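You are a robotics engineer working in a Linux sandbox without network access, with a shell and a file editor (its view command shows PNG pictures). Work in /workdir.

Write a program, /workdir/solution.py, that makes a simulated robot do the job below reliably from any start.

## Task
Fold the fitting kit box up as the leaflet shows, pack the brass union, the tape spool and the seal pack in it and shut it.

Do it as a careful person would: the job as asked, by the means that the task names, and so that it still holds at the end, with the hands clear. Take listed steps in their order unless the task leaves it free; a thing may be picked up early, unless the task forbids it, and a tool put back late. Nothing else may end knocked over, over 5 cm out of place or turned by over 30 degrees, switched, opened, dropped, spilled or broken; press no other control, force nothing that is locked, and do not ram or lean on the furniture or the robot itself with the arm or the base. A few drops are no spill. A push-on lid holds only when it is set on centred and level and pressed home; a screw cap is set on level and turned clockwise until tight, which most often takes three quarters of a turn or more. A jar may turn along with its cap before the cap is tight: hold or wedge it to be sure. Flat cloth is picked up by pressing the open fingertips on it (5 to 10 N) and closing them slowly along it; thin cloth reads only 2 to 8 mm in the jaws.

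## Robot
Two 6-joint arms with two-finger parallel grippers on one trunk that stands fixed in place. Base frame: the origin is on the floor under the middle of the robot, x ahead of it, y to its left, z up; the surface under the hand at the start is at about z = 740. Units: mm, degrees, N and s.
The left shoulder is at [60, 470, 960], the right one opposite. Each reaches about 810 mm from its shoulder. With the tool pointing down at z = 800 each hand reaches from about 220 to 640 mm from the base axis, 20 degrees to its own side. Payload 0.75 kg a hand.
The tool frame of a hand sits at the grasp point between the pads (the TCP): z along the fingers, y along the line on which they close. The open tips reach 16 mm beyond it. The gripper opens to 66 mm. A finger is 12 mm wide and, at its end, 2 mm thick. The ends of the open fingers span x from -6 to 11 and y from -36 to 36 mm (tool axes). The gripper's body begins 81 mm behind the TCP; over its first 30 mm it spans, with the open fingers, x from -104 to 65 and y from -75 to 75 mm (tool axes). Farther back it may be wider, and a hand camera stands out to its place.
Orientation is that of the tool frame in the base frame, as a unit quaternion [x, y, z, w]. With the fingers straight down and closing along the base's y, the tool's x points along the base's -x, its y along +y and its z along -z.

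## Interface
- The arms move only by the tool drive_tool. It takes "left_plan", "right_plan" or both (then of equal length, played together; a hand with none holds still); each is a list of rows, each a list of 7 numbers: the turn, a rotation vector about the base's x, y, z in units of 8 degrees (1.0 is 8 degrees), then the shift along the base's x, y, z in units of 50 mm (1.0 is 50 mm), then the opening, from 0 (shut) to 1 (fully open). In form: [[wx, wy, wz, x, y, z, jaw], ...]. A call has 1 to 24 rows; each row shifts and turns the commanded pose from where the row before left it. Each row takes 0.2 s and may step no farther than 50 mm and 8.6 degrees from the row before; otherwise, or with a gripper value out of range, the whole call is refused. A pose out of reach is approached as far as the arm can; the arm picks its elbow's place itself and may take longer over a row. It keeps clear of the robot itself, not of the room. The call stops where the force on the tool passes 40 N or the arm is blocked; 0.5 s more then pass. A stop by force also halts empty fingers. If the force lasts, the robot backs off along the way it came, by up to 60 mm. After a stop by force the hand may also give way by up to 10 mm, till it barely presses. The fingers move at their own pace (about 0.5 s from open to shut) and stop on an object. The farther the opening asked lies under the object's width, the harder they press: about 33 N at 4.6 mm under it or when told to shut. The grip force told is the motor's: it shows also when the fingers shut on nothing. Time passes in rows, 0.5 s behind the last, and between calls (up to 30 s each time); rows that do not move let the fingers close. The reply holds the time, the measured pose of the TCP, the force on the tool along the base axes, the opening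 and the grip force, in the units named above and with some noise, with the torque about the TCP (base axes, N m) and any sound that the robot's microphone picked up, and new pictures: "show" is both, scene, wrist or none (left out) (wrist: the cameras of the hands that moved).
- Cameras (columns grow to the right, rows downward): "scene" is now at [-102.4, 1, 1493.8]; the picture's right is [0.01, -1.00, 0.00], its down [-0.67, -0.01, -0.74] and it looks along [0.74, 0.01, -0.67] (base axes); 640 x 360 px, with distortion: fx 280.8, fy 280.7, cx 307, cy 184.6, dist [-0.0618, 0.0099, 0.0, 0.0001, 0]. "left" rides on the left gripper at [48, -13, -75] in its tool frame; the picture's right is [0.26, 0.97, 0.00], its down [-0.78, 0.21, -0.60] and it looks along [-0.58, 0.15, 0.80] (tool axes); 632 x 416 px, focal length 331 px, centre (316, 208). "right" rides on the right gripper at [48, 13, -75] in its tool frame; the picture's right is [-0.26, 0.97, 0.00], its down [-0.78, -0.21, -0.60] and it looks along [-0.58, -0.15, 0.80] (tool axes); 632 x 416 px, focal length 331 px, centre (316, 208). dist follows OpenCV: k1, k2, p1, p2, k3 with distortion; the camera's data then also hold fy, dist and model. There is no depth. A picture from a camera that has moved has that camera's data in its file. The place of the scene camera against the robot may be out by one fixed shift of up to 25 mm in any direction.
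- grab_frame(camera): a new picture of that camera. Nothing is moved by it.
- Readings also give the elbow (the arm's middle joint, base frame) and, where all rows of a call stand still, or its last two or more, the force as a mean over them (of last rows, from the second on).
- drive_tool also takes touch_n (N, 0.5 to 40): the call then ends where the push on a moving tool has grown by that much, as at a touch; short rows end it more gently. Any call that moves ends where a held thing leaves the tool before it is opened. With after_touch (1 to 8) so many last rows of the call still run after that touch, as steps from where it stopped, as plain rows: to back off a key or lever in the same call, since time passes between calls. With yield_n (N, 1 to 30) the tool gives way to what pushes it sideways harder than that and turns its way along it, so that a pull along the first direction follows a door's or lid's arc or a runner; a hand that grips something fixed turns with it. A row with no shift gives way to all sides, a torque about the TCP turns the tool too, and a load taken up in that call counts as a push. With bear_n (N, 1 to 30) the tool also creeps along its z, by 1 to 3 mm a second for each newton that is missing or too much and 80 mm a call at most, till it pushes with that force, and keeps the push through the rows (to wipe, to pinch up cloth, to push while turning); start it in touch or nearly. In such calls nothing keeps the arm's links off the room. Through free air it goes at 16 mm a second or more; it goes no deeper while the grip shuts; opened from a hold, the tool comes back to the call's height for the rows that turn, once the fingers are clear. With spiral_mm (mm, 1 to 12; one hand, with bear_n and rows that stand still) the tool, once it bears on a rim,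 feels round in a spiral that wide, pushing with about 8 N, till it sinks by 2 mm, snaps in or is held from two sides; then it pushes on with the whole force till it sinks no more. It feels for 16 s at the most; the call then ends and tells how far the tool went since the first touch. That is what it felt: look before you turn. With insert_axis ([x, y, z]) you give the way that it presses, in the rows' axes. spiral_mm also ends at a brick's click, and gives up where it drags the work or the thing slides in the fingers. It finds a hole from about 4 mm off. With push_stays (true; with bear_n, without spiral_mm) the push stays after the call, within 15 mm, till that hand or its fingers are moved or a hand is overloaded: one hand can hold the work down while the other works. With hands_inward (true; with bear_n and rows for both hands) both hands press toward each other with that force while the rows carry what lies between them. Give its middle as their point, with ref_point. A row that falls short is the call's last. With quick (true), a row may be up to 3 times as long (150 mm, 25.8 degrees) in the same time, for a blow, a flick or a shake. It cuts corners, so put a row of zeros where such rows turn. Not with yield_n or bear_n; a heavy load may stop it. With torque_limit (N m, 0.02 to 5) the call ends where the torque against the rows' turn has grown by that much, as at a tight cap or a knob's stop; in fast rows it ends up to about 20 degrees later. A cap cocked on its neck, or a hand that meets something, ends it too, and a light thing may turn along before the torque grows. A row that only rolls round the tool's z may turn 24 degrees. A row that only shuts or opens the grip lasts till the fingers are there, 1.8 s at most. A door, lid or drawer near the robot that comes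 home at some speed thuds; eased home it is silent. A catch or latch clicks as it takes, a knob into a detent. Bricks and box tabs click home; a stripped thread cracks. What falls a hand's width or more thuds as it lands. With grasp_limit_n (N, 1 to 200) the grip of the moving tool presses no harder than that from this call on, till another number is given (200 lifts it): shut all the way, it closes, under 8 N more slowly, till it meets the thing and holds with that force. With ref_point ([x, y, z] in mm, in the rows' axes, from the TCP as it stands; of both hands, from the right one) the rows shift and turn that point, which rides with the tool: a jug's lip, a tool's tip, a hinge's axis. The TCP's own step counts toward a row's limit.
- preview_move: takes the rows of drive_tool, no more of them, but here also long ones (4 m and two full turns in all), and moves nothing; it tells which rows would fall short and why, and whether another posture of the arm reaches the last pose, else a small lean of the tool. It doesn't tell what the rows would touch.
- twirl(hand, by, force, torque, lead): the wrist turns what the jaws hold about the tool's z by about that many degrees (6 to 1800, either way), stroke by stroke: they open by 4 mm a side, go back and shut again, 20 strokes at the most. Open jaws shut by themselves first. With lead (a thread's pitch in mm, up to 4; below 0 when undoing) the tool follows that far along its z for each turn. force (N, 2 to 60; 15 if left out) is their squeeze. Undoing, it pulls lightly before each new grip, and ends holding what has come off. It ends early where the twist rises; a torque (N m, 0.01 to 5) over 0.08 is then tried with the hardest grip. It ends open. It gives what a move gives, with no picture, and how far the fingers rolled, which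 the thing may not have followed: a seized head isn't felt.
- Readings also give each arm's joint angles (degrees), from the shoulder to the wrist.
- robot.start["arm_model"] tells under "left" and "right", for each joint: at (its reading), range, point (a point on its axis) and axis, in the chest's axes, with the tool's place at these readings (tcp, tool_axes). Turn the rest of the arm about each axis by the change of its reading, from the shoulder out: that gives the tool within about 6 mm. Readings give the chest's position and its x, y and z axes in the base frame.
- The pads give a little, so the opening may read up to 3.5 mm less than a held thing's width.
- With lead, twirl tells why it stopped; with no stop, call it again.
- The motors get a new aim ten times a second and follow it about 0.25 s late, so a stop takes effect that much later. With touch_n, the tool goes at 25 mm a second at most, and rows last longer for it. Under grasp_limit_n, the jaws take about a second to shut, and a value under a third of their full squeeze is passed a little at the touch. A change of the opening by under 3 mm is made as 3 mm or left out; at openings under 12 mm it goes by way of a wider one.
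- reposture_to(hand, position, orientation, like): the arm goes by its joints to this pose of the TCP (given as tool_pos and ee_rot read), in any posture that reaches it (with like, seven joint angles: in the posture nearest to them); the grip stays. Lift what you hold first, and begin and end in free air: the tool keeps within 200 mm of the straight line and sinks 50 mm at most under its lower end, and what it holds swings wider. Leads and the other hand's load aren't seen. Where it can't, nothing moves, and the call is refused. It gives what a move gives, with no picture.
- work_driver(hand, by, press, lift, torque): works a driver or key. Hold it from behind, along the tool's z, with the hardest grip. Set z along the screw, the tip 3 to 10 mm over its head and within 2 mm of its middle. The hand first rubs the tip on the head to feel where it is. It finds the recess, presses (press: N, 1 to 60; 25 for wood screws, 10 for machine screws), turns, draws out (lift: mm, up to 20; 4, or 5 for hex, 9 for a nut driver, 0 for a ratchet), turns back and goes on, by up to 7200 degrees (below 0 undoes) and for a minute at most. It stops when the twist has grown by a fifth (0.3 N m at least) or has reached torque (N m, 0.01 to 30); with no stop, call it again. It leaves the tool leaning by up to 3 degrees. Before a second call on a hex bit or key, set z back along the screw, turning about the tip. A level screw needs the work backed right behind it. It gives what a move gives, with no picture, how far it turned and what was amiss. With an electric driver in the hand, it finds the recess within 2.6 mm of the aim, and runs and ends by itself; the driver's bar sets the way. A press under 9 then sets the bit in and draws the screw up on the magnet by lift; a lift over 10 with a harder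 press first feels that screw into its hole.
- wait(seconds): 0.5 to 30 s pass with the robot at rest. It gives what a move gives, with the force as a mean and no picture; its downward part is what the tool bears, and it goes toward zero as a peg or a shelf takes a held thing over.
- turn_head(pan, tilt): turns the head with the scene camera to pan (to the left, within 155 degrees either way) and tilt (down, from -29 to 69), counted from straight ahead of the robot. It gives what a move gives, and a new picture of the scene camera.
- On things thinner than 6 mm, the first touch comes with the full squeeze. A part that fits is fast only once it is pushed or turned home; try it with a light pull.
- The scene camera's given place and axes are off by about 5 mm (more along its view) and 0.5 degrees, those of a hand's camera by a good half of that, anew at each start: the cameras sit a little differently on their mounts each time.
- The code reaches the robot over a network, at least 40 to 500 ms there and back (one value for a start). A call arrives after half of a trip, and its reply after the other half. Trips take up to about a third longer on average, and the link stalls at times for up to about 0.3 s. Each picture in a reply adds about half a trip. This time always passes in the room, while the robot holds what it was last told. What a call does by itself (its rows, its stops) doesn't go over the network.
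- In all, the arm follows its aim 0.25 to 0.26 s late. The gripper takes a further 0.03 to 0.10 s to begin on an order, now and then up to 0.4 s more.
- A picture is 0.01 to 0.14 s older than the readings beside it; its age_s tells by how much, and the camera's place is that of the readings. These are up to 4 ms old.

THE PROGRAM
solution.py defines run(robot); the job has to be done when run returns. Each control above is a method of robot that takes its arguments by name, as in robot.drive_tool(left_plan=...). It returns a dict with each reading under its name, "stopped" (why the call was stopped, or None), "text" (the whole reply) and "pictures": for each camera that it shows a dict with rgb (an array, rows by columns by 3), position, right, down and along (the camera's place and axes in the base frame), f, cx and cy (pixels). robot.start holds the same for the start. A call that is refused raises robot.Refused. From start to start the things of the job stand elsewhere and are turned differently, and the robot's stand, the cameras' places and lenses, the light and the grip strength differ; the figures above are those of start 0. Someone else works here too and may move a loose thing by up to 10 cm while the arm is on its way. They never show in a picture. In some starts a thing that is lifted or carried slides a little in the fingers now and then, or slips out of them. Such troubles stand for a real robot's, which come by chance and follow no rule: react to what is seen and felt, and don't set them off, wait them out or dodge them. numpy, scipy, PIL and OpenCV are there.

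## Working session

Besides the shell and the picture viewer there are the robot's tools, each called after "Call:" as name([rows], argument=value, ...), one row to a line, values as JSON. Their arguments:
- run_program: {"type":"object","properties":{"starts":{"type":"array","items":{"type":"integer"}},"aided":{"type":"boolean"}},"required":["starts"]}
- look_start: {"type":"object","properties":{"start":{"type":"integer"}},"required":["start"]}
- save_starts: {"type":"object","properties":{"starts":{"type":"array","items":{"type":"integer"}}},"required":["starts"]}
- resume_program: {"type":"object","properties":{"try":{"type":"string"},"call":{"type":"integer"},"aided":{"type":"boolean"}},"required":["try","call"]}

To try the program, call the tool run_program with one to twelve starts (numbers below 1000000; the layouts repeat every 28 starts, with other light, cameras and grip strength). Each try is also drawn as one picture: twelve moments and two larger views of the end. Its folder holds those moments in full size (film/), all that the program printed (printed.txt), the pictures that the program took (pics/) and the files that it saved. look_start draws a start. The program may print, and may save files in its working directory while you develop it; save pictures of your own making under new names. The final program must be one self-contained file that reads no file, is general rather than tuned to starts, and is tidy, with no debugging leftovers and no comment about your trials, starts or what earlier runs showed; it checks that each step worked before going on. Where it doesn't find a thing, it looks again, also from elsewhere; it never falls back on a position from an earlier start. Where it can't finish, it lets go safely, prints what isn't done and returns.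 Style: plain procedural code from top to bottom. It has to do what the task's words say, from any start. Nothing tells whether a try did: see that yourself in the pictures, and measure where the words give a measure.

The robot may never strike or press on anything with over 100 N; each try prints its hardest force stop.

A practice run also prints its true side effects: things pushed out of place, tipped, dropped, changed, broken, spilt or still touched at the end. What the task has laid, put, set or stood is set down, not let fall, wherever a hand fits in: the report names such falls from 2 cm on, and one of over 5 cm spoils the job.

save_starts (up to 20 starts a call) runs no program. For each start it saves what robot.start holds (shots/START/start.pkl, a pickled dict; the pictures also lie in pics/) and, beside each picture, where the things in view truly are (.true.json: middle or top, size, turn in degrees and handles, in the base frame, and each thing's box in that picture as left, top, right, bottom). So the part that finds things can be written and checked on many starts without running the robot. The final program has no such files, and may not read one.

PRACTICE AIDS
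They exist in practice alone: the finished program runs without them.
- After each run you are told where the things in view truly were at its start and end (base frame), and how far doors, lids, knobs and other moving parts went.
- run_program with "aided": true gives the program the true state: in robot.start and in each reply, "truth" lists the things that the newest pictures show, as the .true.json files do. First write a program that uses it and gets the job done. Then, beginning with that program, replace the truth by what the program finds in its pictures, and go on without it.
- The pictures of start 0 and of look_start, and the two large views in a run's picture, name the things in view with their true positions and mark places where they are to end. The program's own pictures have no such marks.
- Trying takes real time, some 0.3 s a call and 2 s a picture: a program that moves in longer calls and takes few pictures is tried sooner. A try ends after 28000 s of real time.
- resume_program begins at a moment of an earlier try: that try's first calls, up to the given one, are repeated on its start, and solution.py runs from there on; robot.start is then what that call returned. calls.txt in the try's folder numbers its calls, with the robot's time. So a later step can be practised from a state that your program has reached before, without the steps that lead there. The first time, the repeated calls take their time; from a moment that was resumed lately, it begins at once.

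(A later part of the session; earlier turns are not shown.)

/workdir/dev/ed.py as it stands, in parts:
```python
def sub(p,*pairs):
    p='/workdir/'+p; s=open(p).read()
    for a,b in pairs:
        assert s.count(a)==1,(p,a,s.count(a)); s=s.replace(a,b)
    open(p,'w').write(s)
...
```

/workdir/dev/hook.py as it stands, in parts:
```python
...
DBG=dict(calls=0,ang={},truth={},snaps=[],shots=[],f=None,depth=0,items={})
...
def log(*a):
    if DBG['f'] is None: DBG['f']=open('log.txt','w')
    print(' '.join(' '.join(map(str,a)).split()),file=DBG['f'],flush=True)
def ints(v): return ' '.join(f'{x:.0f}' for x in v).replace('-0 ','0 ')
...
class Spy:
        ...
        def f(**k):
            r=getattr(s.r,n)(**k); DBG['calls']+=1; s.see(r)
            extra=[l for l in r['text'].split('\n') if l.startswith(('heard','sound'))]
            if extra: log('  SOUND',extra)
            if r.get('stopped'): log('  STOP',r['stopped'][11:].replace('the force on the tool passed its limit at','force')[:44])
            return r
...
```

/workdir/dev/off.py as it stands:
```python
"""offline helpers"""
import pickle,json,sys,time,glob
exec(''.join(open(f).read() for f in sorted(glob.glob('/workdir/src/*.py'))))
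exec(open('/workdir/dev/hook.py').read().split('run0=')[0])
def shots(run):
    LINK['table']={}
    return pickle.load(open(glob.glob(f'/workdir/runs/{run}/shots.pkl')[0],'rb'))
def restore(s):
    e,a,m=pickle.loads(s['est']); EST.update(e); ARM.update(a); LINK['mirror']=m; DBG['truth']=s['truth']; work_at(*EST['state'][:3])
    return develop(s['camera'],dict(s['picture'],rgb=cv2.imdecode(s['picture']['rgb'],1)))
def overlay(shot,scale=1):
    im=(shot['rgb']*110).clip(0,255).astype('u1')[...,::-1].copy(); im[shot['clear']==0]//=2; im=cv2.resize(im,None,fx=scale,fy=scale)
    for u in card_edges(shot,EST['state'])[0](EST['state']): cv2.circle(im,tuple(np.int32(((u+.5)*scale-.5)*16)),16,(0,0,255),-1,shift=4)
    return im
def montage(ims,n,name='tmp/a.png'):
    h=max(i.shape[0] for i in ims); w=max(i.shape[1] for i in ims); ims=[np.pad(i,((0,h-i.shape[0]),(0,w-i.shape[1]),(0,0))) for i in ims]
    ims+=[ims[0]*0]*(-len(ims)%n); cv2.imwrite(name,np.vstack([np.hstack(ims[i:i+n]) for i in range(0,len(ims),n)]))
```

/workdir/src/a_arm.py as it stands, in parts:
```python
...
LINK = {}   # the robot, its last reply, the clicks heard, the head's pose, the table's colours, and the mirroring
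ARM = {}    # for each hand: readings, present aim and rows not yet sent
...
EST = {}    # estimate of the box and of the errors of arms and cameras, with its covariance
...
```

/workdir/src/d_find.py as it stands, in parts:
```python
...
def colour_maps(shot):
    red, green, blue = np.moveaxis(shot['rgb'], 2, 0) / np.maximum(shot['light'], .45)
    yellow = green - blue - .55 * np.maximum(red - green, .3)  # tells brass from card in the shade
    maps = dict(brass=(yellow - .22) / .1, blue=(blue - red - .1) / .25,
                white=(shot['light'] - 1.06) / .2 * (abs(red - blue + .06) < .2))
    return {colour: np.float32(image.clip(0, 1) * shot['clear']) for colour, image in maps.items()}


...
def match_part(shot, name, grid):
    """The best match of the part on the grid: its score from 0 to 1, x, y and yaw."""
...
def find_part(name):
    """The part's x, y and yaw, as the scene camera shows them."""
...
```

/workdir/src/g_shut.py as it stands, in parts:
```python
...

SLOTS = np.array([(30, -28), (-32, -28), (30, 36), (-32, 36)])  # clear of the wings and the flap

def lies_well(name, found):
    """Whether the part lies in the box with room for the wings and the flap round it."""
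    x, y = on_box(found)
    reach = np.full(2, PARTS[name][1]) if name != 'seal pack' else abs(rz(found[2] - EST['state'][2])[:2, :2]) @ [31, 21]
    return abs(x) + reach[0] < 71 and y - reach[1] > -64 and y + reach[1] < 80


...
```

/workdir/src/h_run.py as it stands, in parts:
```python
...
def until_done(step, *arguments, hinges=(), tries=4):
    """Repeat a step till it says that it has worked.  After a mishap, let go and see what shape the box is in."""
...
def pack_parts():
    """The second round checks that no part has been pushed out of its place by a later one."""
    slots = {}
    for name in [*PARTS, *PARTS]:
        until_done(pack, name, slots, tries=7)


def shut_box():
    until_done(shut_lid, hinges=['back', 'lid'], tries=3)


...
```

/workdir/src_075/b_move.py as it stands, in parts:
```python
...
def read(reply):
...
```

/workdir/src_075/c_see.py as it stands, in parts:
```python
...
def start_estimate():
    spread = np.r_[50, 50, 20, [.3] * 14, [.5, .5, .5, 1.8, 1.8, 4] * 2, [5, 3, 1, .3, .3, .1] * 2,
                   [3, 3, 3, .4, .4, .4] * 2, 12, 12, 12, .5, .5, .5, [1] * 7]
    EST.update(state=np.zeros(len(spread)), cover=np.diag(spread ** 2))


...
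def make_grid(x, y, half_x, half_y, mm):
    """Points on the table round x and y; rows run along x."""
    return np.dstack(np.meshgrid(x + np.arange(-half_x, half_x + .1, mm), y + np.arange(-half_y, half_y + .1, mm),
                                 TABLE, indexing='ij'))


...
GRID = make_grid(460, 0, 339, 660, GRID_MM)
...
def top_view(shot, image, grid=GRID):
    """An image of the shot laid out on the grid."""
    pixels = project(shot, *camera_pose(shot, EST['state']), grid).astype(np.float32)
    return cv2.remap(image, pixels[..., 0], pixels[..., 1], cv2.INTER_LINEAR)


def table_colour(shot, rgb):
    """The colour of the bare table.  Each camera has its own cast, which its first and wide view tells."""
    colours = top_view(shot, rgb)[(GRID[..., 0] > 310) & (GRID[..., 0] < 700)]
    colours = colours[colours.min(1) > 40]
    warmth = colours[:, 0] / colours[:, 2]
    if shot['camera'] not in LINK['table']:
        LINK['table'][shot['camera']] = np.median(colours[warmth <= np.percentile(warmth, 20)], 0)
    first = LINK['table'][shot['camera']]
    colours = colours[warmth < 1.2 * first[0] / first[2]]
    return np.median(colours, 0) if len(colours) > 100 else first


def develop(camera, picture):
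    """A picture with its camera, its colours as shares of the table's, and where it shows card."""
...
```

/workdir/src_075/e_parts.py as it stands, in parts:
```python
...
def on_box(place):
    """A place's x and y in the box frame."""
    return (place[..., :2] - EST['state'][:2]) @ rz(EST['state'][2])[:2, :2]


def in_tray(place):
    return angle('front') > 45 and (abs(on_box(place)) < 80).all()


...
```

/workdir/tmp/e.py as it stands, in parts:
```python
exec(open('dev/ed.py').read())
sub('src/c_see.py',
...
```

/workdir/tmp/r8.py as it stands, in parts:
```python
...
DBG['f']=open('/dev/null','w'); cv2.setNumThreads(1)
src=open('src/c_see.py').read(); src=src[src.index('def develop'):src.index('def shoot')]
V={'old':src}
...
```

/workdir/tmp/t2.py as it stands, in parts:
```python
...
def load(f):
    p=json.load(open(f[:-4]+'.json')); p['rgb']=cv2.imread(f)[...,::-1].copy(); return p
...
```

```bash
cd /workdir; sed -n 1,75p src/b_move.py; cat > tmp/s2.py <<'E'
exec(open('dev/off.py').read())
from PIL import Image
def pic(n):
    j=json.load(open(f'runs/075_start3002/pics/{n}.json')); j={k:np.array(v) if isinstance(v,list) else v for k,v in j.items()}
    return dict(j,rgb=np.array(Image.open(f'runs/075_start3002/pics/{n}.png').convert('RGB')))
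s=shots('067_start34')[3]; e,a,m=pickle.loads(s['est']); ARM.update(a)
LINK.update(mirror=m,table={}); start_estimate(); EST['state'][:2]=385,0
print(m)
develop('left',pic('009_right')); print(LINK['table'])
N='338 340 351 353 364 375 377 388 390 401 403'.split()
S=[develop('left',pic(n+'_right')) for n in N]
print([ints(table_colour(s,pic(n+'_right')['rgb'].astype('f')*s['clear'][...,None])) for s,n in zip(S,N)])
for v in ('now','B'):
    if v!='now': exec(open(f'tmp/v_{v}.py').read())
    print(v,[round(float(match_part(s,'seal pack',make_grid(356,34,130,130,2))[0]),2) for s in S])
E
timeout 550 python3 tmp/s2.py
```

```text
# ---------------------------------------------------------------- moving

PAD_END = (3.5, 0, 16)  # between the ends of the fingers, in tool axes; y counts for the full opening


def real_name(camera):
    return OTHER.get(camera, camera) if LINK['mirror'][1, 1] < 0 else camera


def read(reply):
    mirror = LINK['mirror']
    LINK['reply'] = reply
    LINK['clicks'] += ''.join(re.findall(r'heard:.*', reply.get('text', ''))).count('click')
    for hand in SIDE:
        name = real_name(hand)
        coarse = np.delete(reply[name + '_joint angles'], 2)
        axes = mirror @ Rotation.from_quat(reply[name + '_ee_rot']).as_matrix() @ mirror
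        q = joints_for(hand, mirror @ reply[name + '_tool_pos'], axes, coarse)
        ARM[hand].update(read=coarse if q is None else q, width=reply[name + '_grip_width'])


def note_stop():
    """After a stop the robot's command is where the hands are."""
    for hand, arm in ARM.items():
        arm.update(sent=tool_pose(hand, unloaded(hand, arm['read'])), checks=0)


def check_command(hand):
    """At rest in free air, the hand's miss tells where the robot's command really is."""
    arm = ARM[hand]
    (place, axes), (aimed_place, aimed_axes) = tool_pose(hand, arm['read']), tool_pose(hand, arm['aim'])
    share = max(1 / (arm['checks'] + 1.3), .25)
    arm.update(checks=arm['checks'] + 1, sent=(arm['sent'][0] + share * (place - aimed_place).clip(-12, 12),
                                               turn_by(share * turn_between(aimed_axes, axes).clip(-4, 4)) @ arm['sent'][1]))


def forget_aims():
    for arm in ARM.values():
        arm.update(aim=arm['read'], jaw=np.clip(arm['width'] / 66, 0, 1), force=np.zeros(3), slack=np.zeros(6), rows=[])


def connect(robot, reply, mirrored):
    LINK.update(robot=robot, clicks=0, table={}, mirror=np.diag([1.0, -1 if mirrored else 1, 1]))
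    for hand in SIDE:
        ARM[hand] = dict(grip=1.0, tip=np.array(PAD_END, float))
    read(reply)
    note_stop()
    forget_aims()
    work_at(0, 0, 0)


def work_at(x, y, yaw):
    FRAME.update(origin=np.array([x, y, TABLE]), axes=rz(yaw))


def true_pose(hand, q, state):
    """Where the tool is at these readings, given the errors of the arm's joints and stand."""
    place, axes = tool_pose(hand, q + state[JOINTS[hand]])
    shift, lean = state[STAND[hand]][:3], turn_by(state[STAND[hand]][3:])
    return shoulder(hand) + shift + lean @ (place - shoulder(hand)), lean @ axes


def tip_pose(hand, which='read'):
    """Place of the hand's working tip and its tool axes in the frame, as read or as aimed."""
    arm = ARM[hand]
    place, axes = true_pose(hand, arm[which], EST['state'])
    place = place + axes @ (arm['tip'] * [1, arm['jaw'], 1])
    return FRAME['axes'].T @ (place - FRAME['origin']), FRAME['axes'].T @ axes


def tip_at(hand, which='read'):
    return tip_pose(hand, which)[0]

[[ 1.  0.  0.]
 [ 0. -1.  0.]
 [ 0.  0.  1.]]
{'left': array([112.5, 118.1, 117.5], dtype=float32)}
['126 136 149', '132 145 159', '137 145 150', '139 156 167', '129 142 148', '121 133 139', '149 156 169', '136 150 162', '151 165 176', '127 134 141', '138 151 168']
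now [0.26, 0.16, 0.43, 0.22, 0.34, 0.36, 0.37, 0.36, 0.26, 0.37, 0.21]
B [0.72, 0.65, 0.78, 0.62, 0.73, 0.74, 0.55, 0.7, 0.63, 0.78, 0.59]
```

```bash
cd /workdir; cat dev/ed.py; cat > tmp/e1.py <<'E'
exec(open('dev/ed.py').read())
sub('src/c_see.py',("""    colours = top_view(shot, rgb)[(GRID[..., 0] > 310) & (GRID[..., 0] < 700)]
""","""    off_box = np.linalg.norm(GRID[..., :2] - EST['state'][:2], axis=2) > 110  # the box may hold white parts
    colours = top_view(shot, rgb)[(GRID[..., 0] > 310) & (GRID[..., 0] < 700) & off_box]
"""))
sub('src/d_find.py',("white=(shot['light'] - 1.06) / .2 * (abs(red - blue + .06) < .2))","white=(np.minimum(shot['light'], shot['rgb'][..., 2]) - 1.05) / .2 * (abs(red - blue) < .25))"))
sub('src/g_shut.py',("[(30, -28), (-32, -28), (30, 36), (-32, 36)]","[(30, -26), (-32, -26), (30, 37), (-32, 37)]"),("y - reach[1] > -64","y - reach[1] > -66"))
E
python3 tmp/e1.py; timeout 550 python3 tmp/s2.py
cat > tmp/s3.py <<'E'
exec(open('dev/off.py').read())
DBG['f']=open('/dev/null','w')
new=table_colour
def old(shot, rgb):
    colours = top_view(shot, rgb)[(GRID[..., 0] > 310) & (GRID[..., 0] < 700)]
    colours = colours[colours.min(1) > 40]
    warmth = colours[:, 0] / colours[:, 2]
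    first = LINK['table'][shot['camera']]
    colours = colours[warmth < 1.2 * first[0] / first[2]]
    return np.median(colours, 0) if len(colours) > 100 else first
R=[]
def table_colour(shot,rgb):
    a=new(shot,rgb); b=old(shot,rgb); f=LINK['table'][shot['camera']]
    R.append((run,s['call'],shot['camera'],a.mean()/b.mean(),a.mean()/f.mean(),a[0]/a[2]/(f[0]/f[2]),a is f)); return a
for run in ['067_start34','067_start39','073_start2007','073_start2010','073_start2052','072_start2031','072_start2015','072_start44']:
    for s in shots(run):
        if s['camera']!='scene' or len(R)%5==0: restore(s)
print(len(R),sum(r[-1] for r in R))
for k in (3,4,5):
    S=sorted(R,key=lambda r:r[k]); print(k); [print('  ',r[:3],np.round(r[3:6],2).tolist(),r[6]) for r in S[:5]+S[-5:]]
E
timeout 500 python3 tmp/s3.py
```

```text
def sub(p,*pairs):
    p='/workdir/'+p; s=open(p).read()
    for a,b in pairs:
        assert s.count(a)==1,(p,a,s.count(a)); s=s.replace(a,b)
    open(p,'w').write(s)
def between(p,a,b,new):
    p='/workdir/'+p; s=open(p).read(); i=s.index(a); j=s.index(b,i) if b else len(s); open(p,'w').write(s[:i]+new+s[j:])
[[ 1.  0.  0.]
 [ 0. -1.  0.]
 [ 0.  0.  1.]]
{'left': array([112.7, 118.3, 117.9], dtype=float32)}
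['123 129 128', '122 127 123', '135 140 139', '126 131 126', '125 130 129', '118 123 122', '113 118 118', '133 139 137', '113 118 118', '125 131 129', '123 126 123']
now [0.83, 0.81, 0.82, 0.82, 0.81, 0.82, 0.81, 0.83, 0.82, 0.83, 0.81]
B [0.82, 0.81, 0.82, 0.82, 0.81, 0.82, 0.81, 0.82, 0.82, 0.82, 0.81]
402 18
3
   ('073_start2052', 11, 'left') [0.8100000023841858, 1.0199999809265137, 1.0099999904632568] False
   ('073_start2052', 114, 'left') [0.8600000143051147, 0.8199999928474426, 1.0199999809265137] False
   ('073_start2052', 86, 'left') [0.9300000071525574, 0.699999988079071, 1.0099999904632568] False
   ('073_start2052', 17, 'left') [0.949999988079071, 1.0099999904632568, 1.0099999904632568] False
   ('073_start2052', 81, 'left') [0.9900000095367432, 0.9599999785423279, 1.0099999904632568] False
   ('073_start2052', 175, 'right') [1.0099999904632568, 0.8500000238418579, 1.0099999904632568] False
   ('072_start44', 97, 'left') [1.0099999904632568, 1.0499999523162842, 1.0199999809265137] False
   ('072_start2015', 128, 'right') [1.0099999904632568, 0.8799999952316284, 1.0199999809265137] False
   ('067_start39', 140, 'left') [1.0099999904632568, 1.0299999713897705, 1.0199999809265137] False
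   ('067_start34', 95, 'left') [1.0199999809265137, 1.0499999523162842, 1.0099999904632568] False
4
   ('073_start2052', 260, 'right') [1.0, 0.5799999833106995, 1.0] False
   ('073_start2010', 213, 'right') [1.0, 0.5899999737739563, 1.0099999904632568] False
   ('072_start2031', 247, 'right') [1.0, 0.6100000143051147, 1.0099999904632568] False
   ('067_start39', 259, 'right') [1.0, 0.6200000047683716, 1.0099999904632568] False
   ('072_start44', 220, 'right') [1.0, 0.6499999761581421, 1.0099999904632568] False
   ('067_start39', 21, 'right') [1.0, 1.190000057220459, 1.0099999904632568] False
   ('067_start34', 54, 'left') [1.0, 1.2000000476837158, 1.0] False
   ('072_start2031', 257, 'right') [1.0, 1.2200000286102295, 1.0199999809265137] False
   ('073_start2007', 234, 'right') [1.0, 1.2400000095367432, 1.0299999713897705] False
   ('073_start2052', 124, 'left') [1.0, 1.2699999809265137, 1.1799999475479126] False
5
   ('067_start39', 50, 'right') [1.0, 1.0099999904632568, 0.9900000095367432] False
   ('067_start39', 55, 'right') [1.0, 0.949999988079071, 0.9900000095367432] False
   ('073_start2052', 319, 'left') [1.0, 0.8799999952316284, 0.9900000095367432] False
   ('073_start2052', 314, 'left') [1.0, 0.949999988079071, 1.0] False
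   ('067_start39', 70, 'left') [1.0, 0.9900000095367432, 1.0] False
   ('072_start2015', 83, 'left') [1.0, 0.7699999809265137, 1.0399999618530273] False
   ('072_start44', 76, 'left') [1.0, 0.7699999809265137, 1.0399999618530273] False
   ('067_start34', 220, 'right') [1.0, 1.159999966621399, 1.0399999618530273] False
   ('073_start2007', 66, 'left') [1.0, 0.800000011920929, 1.0499999523162842] False
   ('073_start2052', 124, 'left') [1.0, 1.2699999809265137, 1.1799999475479126] False
```

```bash
cd /workdir; cat > tmp/e2.py <<'E'
exec(open('dev/ed.py').read())
sub('src/h_run.py',("""        until_done(pack, name, slots, tries=7)
""","""        try:
            until_done(pack, name, slots, tries=7)
        except RuntimeError:
            if not in_tray(find_part(name)):  # a part close to a wall may still let the lid shut
                raise
"""))
E
python3 tmp/e2.py
cat > tmp/m_repick.py <<'E'
lies0=lies_well; SEEN={}
def lies_well(name,found):
    SEEN[name]=SEEN.get(name,0)+1
    r=lies0(name,found); log('  lies_well',name,ints(on_box(found)),r)
    return r and SEEN[name]!=2
E
python3 dev/build.py tmp/m_repick.py; cp -r src src_076
```

```text
(no output)
```

Call:
run_program(starts=[3002,3007,3030,3035,3012,3013,3014,3015,3016,3017,3018,3019], aided=true)

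```text
start 3002: the program ran to its end; ended at 858 s after 390 calls; force stops 0; side effects: none; picture: runs/076_start3002/film.png
truly, at the start (base frame, mm): fitting kit box middle [352.0, 32.0, 741.0], turned -25.0 degrees; brass union middle [537.0, 477.0, 752.0], turned -135.0 degrees; fitting kit box inside top [352.0, 33.0, 743.0], turned -25.0 degrees; tape spool middle [256.0, 415.0, 749.0], turned 82.0 degrees; seal pack middle [468.0, -232.0, 751.0], turned 146.0 degrees; fitting kit box front wall middle [306.0, -65.0, 741.0], turned to -0.0 degrees (shut 90.0, open 0.0); fitting kit box lid flap middle [482.0, 310.0, 741.0], turned to 0.0 degrees (shut 90.0, open 0.0); fitting kit box left lid wing middle [354.0, 265.0, 741.0], turned to 0.0 degrees (shut 90.0, open 0.0); fitting kit box wall top middle [294.0, -91.0, 741.0], turned to -0.0 degrees (shut 90.0, open 0.0); fitting kit box right front ear middle [403.0, -111.0, 741.0], turned to -0.0 degrees (shut 90.0, open 0.0); fitting kit box lid middle [440.0, 221.0, 741.0], turned to 0.0 degrees (shut 90.0, open 0.0); fitting kit box inner wall middle [282.0, -117.0, 741.0], turned to 0.0 degrees (shut 90.0, open 0.0); fitting kit box right side middle [449.0, -14.0, 741.0], turned to -0.0 degrees (shut 90.0, open 0.0); fitting kit box left front ear middle [209.0, -20.0, 741.0], turned to -0.0 degrees (shut 90.0, open 0.0); fitting kit box left side middle [255.0, 77.0, 741.0], turned to -0.0 degrees (shut 90.0, open 0.0); fitting kit box right lid wing middle [529.0, 183.0, 741.0], turned to 0.0 degrees (shut 90.0, open 0.0)
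truly, at the end (base frame, mm): fitting kit box middle [383.0, -8.0, 741.0], turned -2.0 degrees; tape spool middle [352.0, 24.0, 752.0], turned 12.0 degrees; fitting kit box wall top middle [380.0, -87.0, 793.0], turned to 87.9 degrees (shut 90.0, open 0.0); fitting kit box front wall middle [380.0, -90.0, 767.0], turned to 89.4 degrees (shut 90.0, open 0.0); fitting kit box inner wall middle [381.0, -83.0, 768.0], turned to 91.3 degrees (shut 90.0, open 0.0); fitting kit box back wall middle [385.0, 74.0, 767.0], turned to 87.7 degrees (shut 90.0, open 0.0); fitting kit box lid middle [383.0, -1.0, 789.0], turned to 94.8 degrees (shut 90.0, open 0.0); fitting kit box left side middle [301.0, -6.0, 767.0], turned to 89.7 degrees (shut 90.0, open 0.0); fitting kit box right side middle [464.0, -10.0, 767.0], turned to 89.7 degrees (shut 90.0, open 0.0); box leaflet middle [761.0, 196.0, 873.0], turned -70.0 degrees
truly, parts that move: fitting kit box front wall turns from 90 (shut) to 0 (open) degrees: -0 at the start, -0.1 to 90.5 on the way, 89.4 at the end; fitting kit box lid flap turns from 90 (shut) to 0 (open) degrees: 0 at the start, -8.4 to 126.1 on the way, 85 at the end; fitting kit box left lid wing turns from 90 (shut) to 0 (open) degrees: 0 at the start, 0 to 160.5 on the way, 95.2 at the end; fitting kit box wall top turns from 90 (shut) to 0 (open) degrees: -0 at the start, -0 to 92.5 on the way, 87.9 at the end; fitting kit box right front ear turns from 90 (shut) to 0 (open) degrees: -0 at the start, -49.6 to 153 on the way, 89.6 at the end; fitting kit box lid turns from 90 (shut) to 0 (open) degrees: 0 at the start, -1.4 to 94.8 on the way, 94.8 at the end; fitting kit box inner wall turns from 90 (shut) to 0 (open) degrees: 0 at the start, 0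 to 109.6 on the way, 91.3 at the end; fitting kit box right side turns from 90 (shut) to 0 (open) degrees: -0 at the start, -0 to 152.5 on the way, 89.7 at the end
The box is folded, packed and shut.

start 3007: the program ran to its end; ended at 915 s after 424 calls; force stops 0; side effects: none; picture: runs/076_start3007/film.png
truly, at the start (base frame, mm): fitting kit box middle [400.0, -36.0, 741.0], turned -26.0 degrees; brass union middle [524.0, 330.0, 752.0], turned 76.0 degrees; fitting kit box inside top [401.0, -34.0, 743.0], turned -26.0 degrees; tape spool middle [330.0, 307.0, 749.0], turned -154.0 degrees; seal pack middle [425.0, -298.0, 751.0], turned 44.0 degrees; fitting kit box left lid wing middle [405.0, 198.0, 741.0], turned to 0.0 degrees (shut 90.0, open 0.0); fitting kit box lid flap middle [533.0, 241.0, 741.0], turned to 0.0 degrees (shut 90.0, open 0.0); fitting kit box lid middle [490.0, 153.0, 741.0], turned to 0.0 degrees (shut 90.0, open 0.0); fitting kit box left front ear middle [257.0, -87.0, 741.0], turned to -0.0 degrees (shut 90.0, open 0.0); fitting kit box left side middle [303.0, 10.0, 741.0], turned to -0.0 degrees (shut 90.0, open 0.0); fitting kit box front wall middle [354.0, -133.0, 741.0], turned to -0.0 degrees (shut 90.0, open 0.0); fitting kit box wall top middle [341.0, -159.0, 741.0], turned to -0.0 degrees (shut 90.0, open 0.0); fitting kit box left back ear middle [350.0, 107.0, 741.0], turned to 0.0 degrees (shut 90.0, open 0.0); fitting kit box inner wall middle [329.0, -184.0, 741.0], turned to 0.0 degrees (shut 90.0, open 0.0); fitting kit box back wall middle [446.0, 61.0, 741.0], turned to -0.0 degrees (shut 90.0, open 0.0); fitting kit box right lid wing middle [579.0, 114.0, 741.0], turned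 to 0.0 degrees (shut 90.0, open 0.0)
truly, at the end (base frame, mm): fitting kit box middle [385.0, -9.0, 741.0], turned -1.0 degrees; tape spool middle [354.0, 22.0, 752.0], turned 116.0 degrees; fitting kit box wall top middle [383.0, -87.0, 793.0], turned to 89.0 degrees (shut 90.0, open 0.0); fitting kit box front wall middle [383.0, -91.0, 767.0], turned to 89.4 degrees (shut 90.0, open 0.0); fitting kit box inner wall middle [383.0, -83.0, 767.0], turned to 90.2 degrees (shut 90.0, open 0.0); fitting kit box back wall middle [387.0, 74.0, 767.0], turned to 87.7 degrees (shut 90.0, open 0.0); fitting kit box lid middle [385.0, -2.0, 789.0], turned to 94.7 degrees (shut 90.0, open 0.0); fitting kit box left side middle [303.0, -7.0, 767.0], turned to 89.7 degrees (shut 90.0, open 0.0); fitting kit box right side middle [466.0, -11.0, 767.0], turned to 89.7 degrees (shut 90.0, open 0.0)
truly, parts that move: fitting kit box left lid wing turns from 90 (shut) to 0 (open) degrees: 0 at the start, 0 to 162.2 on the way, 91.5 at the end; fitting kit box lid flap turns from 90 (shut) to 0 (open) degrees: 0 at the start, -14.2 to 127.3 on the way, 85.1 at the end; fitting kit box lid turns from 90 (shut) to 0 (open) degrees: 0 at the start, -2.2 to 94.7 on the way, 94.7 at the end; fitting kit box left front ear turns from 90 (shut) to 0 (open) degrees: -0 at the start, -48.6 to 153.8 on the way, 89.6 at the end; fitting kit box left side turns from 90 (shut) to 0 (open) degrees: -0 at the start, -0 to 152 on the way, 89.7 at the end; fitting kit box front wall turns from 90 (shut) to 0 (open) degrees: -0 at the start, -0.1 to 90.5 on the way, 89.4 at the end; fitting kit box wall top turns from 90 (shut) to 0 (open) degrees: -0 at the start, -0 to 97 on the way, 89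 at the end; fitting kit box left back ear turns from 90 (shut) to 0 (open) degrees: 0 at the start, -48.5 to 154.1 on the way, 89.5 at the end
The box is folded, packed and shut.

start 3030: the program ran to its end; ended at 957 s after 410 calls; force stops 0; side effects: none; picture: runs/076_start3030/film.png
truly, at the start (base frame, mm): fitting kit box middle [352.0, 32.0, 741.0], turned -25.0 degrees; brass union middle [537.0, 477.0, 752.0], turned -135.0 degrees; fitting kit box inside top [352.0, 33.0, 743.0], turned -25.0 degrees; tape spool middle [256.0, 415.0, 749.0], turned 82.0 degrees; seal pack middle [468.0, -232.0, 751.0], turned 146.0 degrees; fitting kit box front wall middle [306.0, -65.0, 741.0], turned to -0.0 degrees (shut 90.0, open 0.0); fitting kit box wall top middle [294.0, -91.0, 741.0], turned to -0.0 degrees (shut 90.0, open 0.0); fitting kit box left front ear middle [209.0, -20.0, 741.0], turned to -0.0 degrees (shut 90.0, open 0.0); fitting kit box inner wall middle [282.0, -117.0, 741.0], turned to 0.0 degrees (shut 90.0, open 0.0); fitting kit box left side middle [255.0, 77.0, 741.0], turned to -0.0 degrees (shut 90.0, open 0.0); fitting kit box right front ear middle [403.0, -111.0, 741.0], turned to -0.0 degrees (shut 90.0, open 0.0); fitting kit box right side middle [449.0, -14.0, 741.0], turned to -0.0 degrees (shut 90.0, open 0.0); fitting kit box back wall middle [397.0, 129.0, 741.0], turned to -0.0 degrees (shut 90.0, open 0.0); fitting kit box left lid wing middle [354.0, 265.0, 741.0], turned to 0.0 degrees (shut 90.0, open 0.0); fitting kit box left back ear middle [300.0, 174.0, 741.0], turned to 0.0 degrees (shut 90.0, open 0.0); fitting kit box lid flap middle [482.0, 310.0, 741.0], turned to 0.0 degrees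 (shut 90.0, open 0.0)
truly, at the end (base frame, mm): fitting kit box middle [391.0, -5.0, 741.0], turned 0.0 degrees; tape spool middle [360.0, 28.0, 752.0], turned 13.0 degrees; fitting kit box wall top middle [390.0, -84.0, 793.0], turned to 89.0 degrees (shut 90.0, open 0.0); fitting kit box front wall middle [390.0, -87.0, 767.0], turned to 89.4 degrees (shut 90.0, open 0.0); fitting kit box inner wall middle [390.0, -80.0, 767.0], turned to 90.2 degrees (shut 90.0, open 0.0); fitting kit box back wall middle [391.0, 77.0, 767.0], turned to 87.6 degrees (shut 90.0, open 0.0); fitting kit box lid middle [391.0, 2.0, 791.0], turned to 93.1 degrees (shut 90.0, open 0.0); fitting kit box left side middle [309.0, -5.0, 767.0], turned to 89.7 degrees (shut 90.0, open 0.0); fitting kit box left lid wing middle [316.0, -1.0, 772.0], turned to 97.3 degrees (shut 90.0, open 0.0); fitting kit box right side middle [472.0, -6.0, 767.0], turned to 89.7 degrees (shut 90.0, open 0.0); box leaflet middle [761.0, 196.0, 873.0], turned -70.0 degrees
truly, parts that move: fitting kit box front wall turns from 90 (shut) to 0 (open) degrees: -0 at the start, -0.1 to 90.5 on the way, 89.4 at the end; fitting kit box wall top turns from 90 (shut) to 0 (open) degrees: -0 at the start, -0 to 96.5 on the way, 89 at the end; fitting kit box left front ear turns from 90 (shut) to 0 (open) degrees: -0 at the start, -32.8 to 153.4 on the way, 89.6 at the end; fitting kit box inner wall turns from 90 (shut) to 0 (open) degrees: 0 at the start, 0 to 109.9 on the way, 90.2 at the end; fitting kit box left side turns from 90 (shut) to 0 (open) degrees: -0 at the start, -0 to 148 on the way, 89.7 at the end; fitting kit box right front ear turns from 90 (shut) to 0 (open) degrees: -0 at the start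, -68.3 to 153.4 on the way, 89.6 at the end; fitting kit box right side turns from 90 (shut) to 0 (open) degrees: -0 at the start, -0 to 158 on the way, 89.7 at the end; fitting kit box back wall turns from 90 (shut) to 0 (open) degrees: -0 at the start, -2.9 to 90.5 on the way, 87.6 at the end
The box is folded, packed and shut.

start 3035: the program ran to its end; ended at 1088 s after 432 calls; force stops 0; side effects: none; picture: runs/076_start3035/film.png
truly, at the start (base frame, mm): fitting kit box middle [400.0, -36.0, 741.0], turned -26.0 degrees; brass union middle [524.0, 330.0, 752.0], turned 76.0 degrees; fitting kit box inside top [401.0, -34.0, 743.0], turned -26.0 degrees; tape spool middle [330.0, 307.0, 749.0], turned -154.0 degrees; seal pack middle [425.0, -298.0, 751.0], turned 44.0 degrees; fitting kit box front wall middle [354.0, -133.0, 741.0], turned to -0.0 degrees (shut 90.0, open 0.0); fitting kit box wall top middle [341.0, -159.0, 741.0], turned to -0.0 degrees (shut 90.0, open 0.0); fitting kit box left front ear middle [257.0, -87.0, 741.0], turned to -0.0 degrees (shut 90.0, open 0.0); fitting kit box left side middle [303.0, 10.0, 741.0], turned to -0.0 degrees (shut 90.0, open 0.0); fitting kit box inner wall middle [329.0, -184.0, 741.0], turned to 0.0 degrees (shut 90.0, open 0.0); fitting kit box right front ear middle [450.0, -179.0, 741.0], turned to -0.0 degrees (shut 90.0, open 0.0); fitting kit box right side middle [497.0, -82.0, 741.0], turned to -0.0 degrees (shut 90.0, open 0.0); fitting kit box left back ear middle [350.0, 107.0, 741.0], turned to 0.0 degrees (shut 90.0, open 0.0); fitting kit box back wall middle [446.0, 61.0, 741.0], turned to -0.0 degrees (shut 90.0, open 0.0); fitting kit box left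 lid wing middle [405.0, 198.0, 741.0], turned to 0.0 degrees (shut 90.0, open 0.0); fitting kit box right back ear middle [543.0, 14.0, 741.0], turned to 0.0 degrees (shut 90.0, open 0.0)
truly, at the end (base frame, mm): fitting kit box middle [382.0, -7.0, 741.0], turned -1.0 degrees; tape spool middle [352.0, 29.0, 752.0], turned 120.0 degrees; fitting kit box wall top middle [381.0, -86.0, 793.0], turned to 88.6 degrees (shut 90.0, open 0.0); fitting kit box front wall middle [381.0, -89.0, 767.0], turned to 89.4 degrees (shut 90.0, open 0.0); fitting kit box inner wall middle [381.0, -82.0, 768.0], turned to 90.6 degrees (shut 90.0, open 0.0); fitting kit box back wall middle [383.0, 76.0, 767.0], turned to 87.7 degrees (shut 90.0, open 0.0); fitting kit box lid middle [382.0, 0.0, 789.0], turned to 94.8 degrees (shut 90.0, open 0.0); fitting kit box left side middle [301.0, -6.0, 767.0], turned to 89.7 degrees (shut 90.0, open 0.0); fitting kit box right side middle [464.0, -8.0, 767.0], turned to 89.7 degrees (shut 90.0, open 0.0)
truly, parts that move: fitting kit box front wall turns from 90 (shut) to 0 (open) degrees: -0 at the start, -0.1 to 90.5 on the way, 89.4 at the end; fitting kit box wall top turns from 90 (shut) to 0 (open) degrees: -0 at the start, -0 to 96 on the way, 88.6 at the end; fitting kit box left front ear turns from 90 (shut) to 0 (open) degrees: -0 at the start, -37.2 to 153.8 on the way, 89.6 at the end; fitting kit box left side turns from 90 (shut) to 0 (open) degrees: -0 at the start, -0 to 149 on the way, 89.7 at the end; fitting kit box inner wall turns from 90 (shut) to 0 (open) degrees: 0 at the start, 0 to 110.6 on the way, 90.6 at the end; fitting kit box right front ear turns from 90 (shut) to 0 (open) degrees: -0 at the start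, -69.3 to 151.6 on the way, 89.6 at the end; fitting kit box right side turns from 90 (shut) to 0 (open) degrees: -0 at the start, -0 to 158.2 on the way, 89.7 at the end; fitting kit box left back ear turns from 90 (shut) to 0 (open) degrees: 0 at the start, -37.1 to 153.5 on the way, 89.5 at the end
The box is folded, packed and shut.

start 3012: the program ran to its end; ended at 917 s after 397 calls; force stops 0; side effects: none; picture: runs/076_start3012/film.png
truly, at the start (base frame, mm): fitting kit box middle [375.0, 116.0, 741.0], turned 159.0 degrees; brass union middle [532.0, 298.0, 752.0], turned 163.0 degrees; fitting kit box inside top [374.0, 115.0, 743.0], turned 159.0 degrees; tape spool middle [363.0, 408.0, 749.0], turned 139.0 degrees; seal pack middle [397.0, -334.0, 751.0], turned 42.0 degrees; fitting kit box inner wall middle [435.0, 270.0, 741.0], turned to 0.0 degrees (shut 90.0, open 0.0); fitting kit box wall top middle [424.0, 243.0, 741.0], turned to -0.0 degrees (shut 90.0, open 0.0); fitting kit box front wall middle [414.0, 216.0, 741.0], turned to -0.0 degrees (shut 90.0, open 0.0); fitting kit box right front ear middle [314.0, 255.0, 741.0], turned to -0.0 degrees (shut 90.0, open 0.0); fitting kit box lid middle [298.0, -79.0, 741.0], turned to 0.0 degrees (shut 90.0, open 0.0); fitting kit box left front ear middle [514.0, 177.0, 741.0], turned to -0.0 degrees (shut 90.0, open 0.0); fitting kit box right lid wing middle [207.0, -46.0, 741.0], turned to 0.0 degrees (shut 90.0, open 0.0); fitting kit box back wall middle [335.0, 16.0, 741.0], turned to -0.0 degrees (shut 90.0, open 0.0); fitting kit box lid flap middle [263.0, -169.0, 741.0], turned to 0.0 degrees (shut 90.0, open 0.0); fitting kit box left lid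 wing middle [387.0, -117.0, 741.0], turned to 0.0 degrees (shut 90.0, open 0.0); fitting kit box right back ear middle [236.0, 56.0, 741.0], turned to 0.0 degrees (shut 90.0, open 0.0)
truly, at the end (base frame, mm): fitting kit box middle [391.0, 18.0, 741.0], turned -178.0 degrees; brass union middle [356.0, 47.0, 755.0], turned 7.0 degrees; fitting kit box inside top [391.0, 16.0, 743.0], turned -178.0 degrees; tape spool middle [420.0, 46.0, 752.0], turned -34.0 degrees; seal pack middle [362.0, -16.0, 754.0], turned 91.0 degrees; fitting kit box wall top middle [388.0, 96.0, 793.0], turned to 88.8 degrees (shut 90.0, open 0.0); fitting kit box front wall middle [388.0, 100.0, 767.0], turned to 89.4 degrees (shut 90.0, open 0.0); fitting kit box inner wall middle [388.0, 93.0, 767.0], turned to 90.4 degrees (shut 90.0, open 0.0); fitting kit box back wall middle [394.0, -65.0, 767.0], turned to 87.7 degrees (shut 90.0, open 0.0); fitting kit box lid middle [391.0, 11.0, 789.0], turned to 94.7 degrees (shut 90.0, open 0.0); fitting kit box right side middle [309.0, 15.0, 767.0], turned to 89.7 degrees (shut 90.0, open 0.0); fitting kit box right lid wing middle [314.0, 11.0, 770.0], turned to 90.6 degrees (shut 90.0, open 0.0); fitting kit box left side middle [472.0, 21.0, 767.0], turned to 89.7 degrees (shut 90.0, open 0.0); box leaflet middle [752.0, 129.0, 873.0], turned -98.0 degrees
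truly, parts that move: fitting kit box inner wall turns from 90 (shut) to 0 (open) degrees: 0 at the start, 0 to 107.9 on the way, 90.4 at the end; fitting kit box wall top turns from 90 (shut) to 0 (open) degrees: -0 at the start, -0 to 91.5 on the way, 88.8 at the end; fitting kit box front wall turns from 90 (shut) to 0 (open) degrees: -0 at the start, -0.1 to 90.5 on the way, 89.4 at the end; fitting kit box right front ear turns from 90 (shut) to 0 (open) degrees: -0 at the start, -38 to 153.6 on the way, 89.6 at the end; fitting kit box lid turns from 90 (shut) to 0 (open) degrees: 0 at the start, -1.4 to 94.8 on the way, 94.7 at the end; fitting kit box left front ear turns from 90 (shut) to 0 (open) degrees: -0 at the start, -35.6 to 153.7 on the way, 89.6 at the end; fitting kit box right lid wing turns from 90 (shut) to 0 (open) degrees: 0 at the start, 0 to 155.4 on the way, 90.6 at the end; fitting kit box back wall turns from 90 (shut) to 0 (open) degrees: -0 at the start, -2.7 to 90.5 on the way, 87.7 at the end
The box is folded, packed and shut.

start 3013: the program ran to its end; ended at 911 s after 422 calls; force stops 0; side effects: none; picture: runs/076_start3013/film.png
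truly, at the start (base frame, mm): fitting kit box middle [456.0, 99.0, 741.0], turned 162.0 degrees; brass union middle [516.0, 366.0, 752.0], turned 125.0 degrees; fitting kit box inside top [455.0, 97.0, 743.0], turned 162.0 degrees; tape spool middle [434.0, 344.0, 749.0], turned 10.0 degrees; seal pack middle [463.0, -337.0, 751.0], turned -33.0 degrees; fitting kit box right front ear middle [387.0, 234.0, 741.0], turned to -0.0 degrees (shut 90.0, open 0.0); fitting kit box right lid wing middle [298.0, -73.0, 741.0], turned to 0.0 degrees (shut 90.0, open 0.0); fitting kit box lid middle [391.0, -100.0, 741.0], turned to 0.0 degrees (shut 90.0, open 0.0); fitting kit box right back ear middle [321.0, 30.0, 741.0], turned to 0.0 degrees (shut 90.0, open 0.0); fitting kit box back wall middle [423.0, -3.0, 741.0], turned to -0.0 degrees (shut 90.0, open 0.0); fitting kit box inner wall middle [507.0, 255.0, 741.0], turned to -0.0 degrees (shut 90.0, open 0.0); fitting kit box wall top middle [498.0, 228.0, 741.0], turned to -0.0 degrees (shut 90.0, open 0.0); fitting kit box front wall middle [489.0, 201.0, 741.0], turned to -0.0 degrees (shut 90.0, open 0.0); fitting kit box lid flap middle [361.0, -193.0, 741.0], turned to 0.0 degrees (shut 90.0, open 0.0); fitting kit box right side middle [354.0, 132.0, 741.0], turned to -0.0 degrees (shut 90.0, open 0.0); fitting kit box left lid wing middle [482.0, -133.0, 741.0], turned to 0.0 degrees (shut 90.0, open 0.0)
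truly, at the end (base frame, mm): fitting kit box middle [393.0, 6.0, 741.0], turned 180.0 degrees; brass union middle [364.0, 41.0, 755.0], turned -43.0 degrees; fitting kit box inside top [393.0, 5.0, 743.0], turned 180.0 degrees; tape spool middle [426.0, 33.0, 752.0], turned -165.0 degrees; seal pack middle [363.0, -27.0, 754.0], turned 89.0 degrees; fitting kit box wall top middle [394.0, 85.0, 793.0], turned to 89.1 degrees (shut 90.0, open 0.0); fitting kit box front wall middle [394.0, 88.0, 767.0], turned to 89.4 degrees (shut 90.0, open 0.0); fitting kit box inner wall middle [394.0, 81.0, 767.0], turned to 90.1 degrees (shut 90.0, open 0.0); fitting kit box back wall middle [393.0, -76.0, 767.0], turned to 87.7 degrees (shut 90.0, open 0.0); fitting kit box lid middle [393.0, -1.0, 790.0], turned to 94.4 degrees (shut 90.0, open 0.0); fitting kit box right side middle [312.0, 6.0, 767.0], turned to 89.7 degrees (shut 90.0, open 0.0); fitting kit box left side middle [475.0, 6.0, 767.0], turned to 89.7 degrees (shut 90.0, open 0.0); box leaflet middle [767.0, 113.0, 873.0], turned -101.0 degrees
truly, parts that move: fitting kit box right front ear turns from 90 (shut) to 0 (open) degrees: -0 at the start, -33.2 to 153.4 on the way, 89.6 at the end; fitting kit box right lid wing turns from 90 (shut) to 0 (open) degrees: 0 at the start, 0 to 161.5 on the way, 90 at the end; fitting kit box lid turns from 90 (shut) to 0 (open) degrees: 0 at the start, -1.4 to 94.8 on the way, 94.4 at the end; fitting kit box right back ear turns from 90 (shut) to 0 (open) degrees: 0 at the start, -33.2 to 153.5 on the way, 89.6 at the end; fitting kit box back wall turns from 90 (shut) to 0 (open) degrees: -0 at the start, -2.6 to 90.5 on the way, 87.7 at the end; fitting kit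 box inner wall turns from 90 (shut) to 0 (open) degrees: -0 at the start, -0 to 110.3 on the way, 90.1 at the end; fitting kit box wall top turns from 90 (shut) to 0 (open) degrees: -0 at the start, -0 to 96.6 on the way, 89.1 at the end; fitting kit box front wall turns from 90 (shut) to 0 (open) degrees: -0 at the start, -0.1 to 90.5 on the way, 89.4 at the end
The box is folded, packed and shut.

start 3014: the program ran to its end; ended at 937 s after 431 calls; force stops 0; side effects: none; picture: runs/076_start3014/film.png
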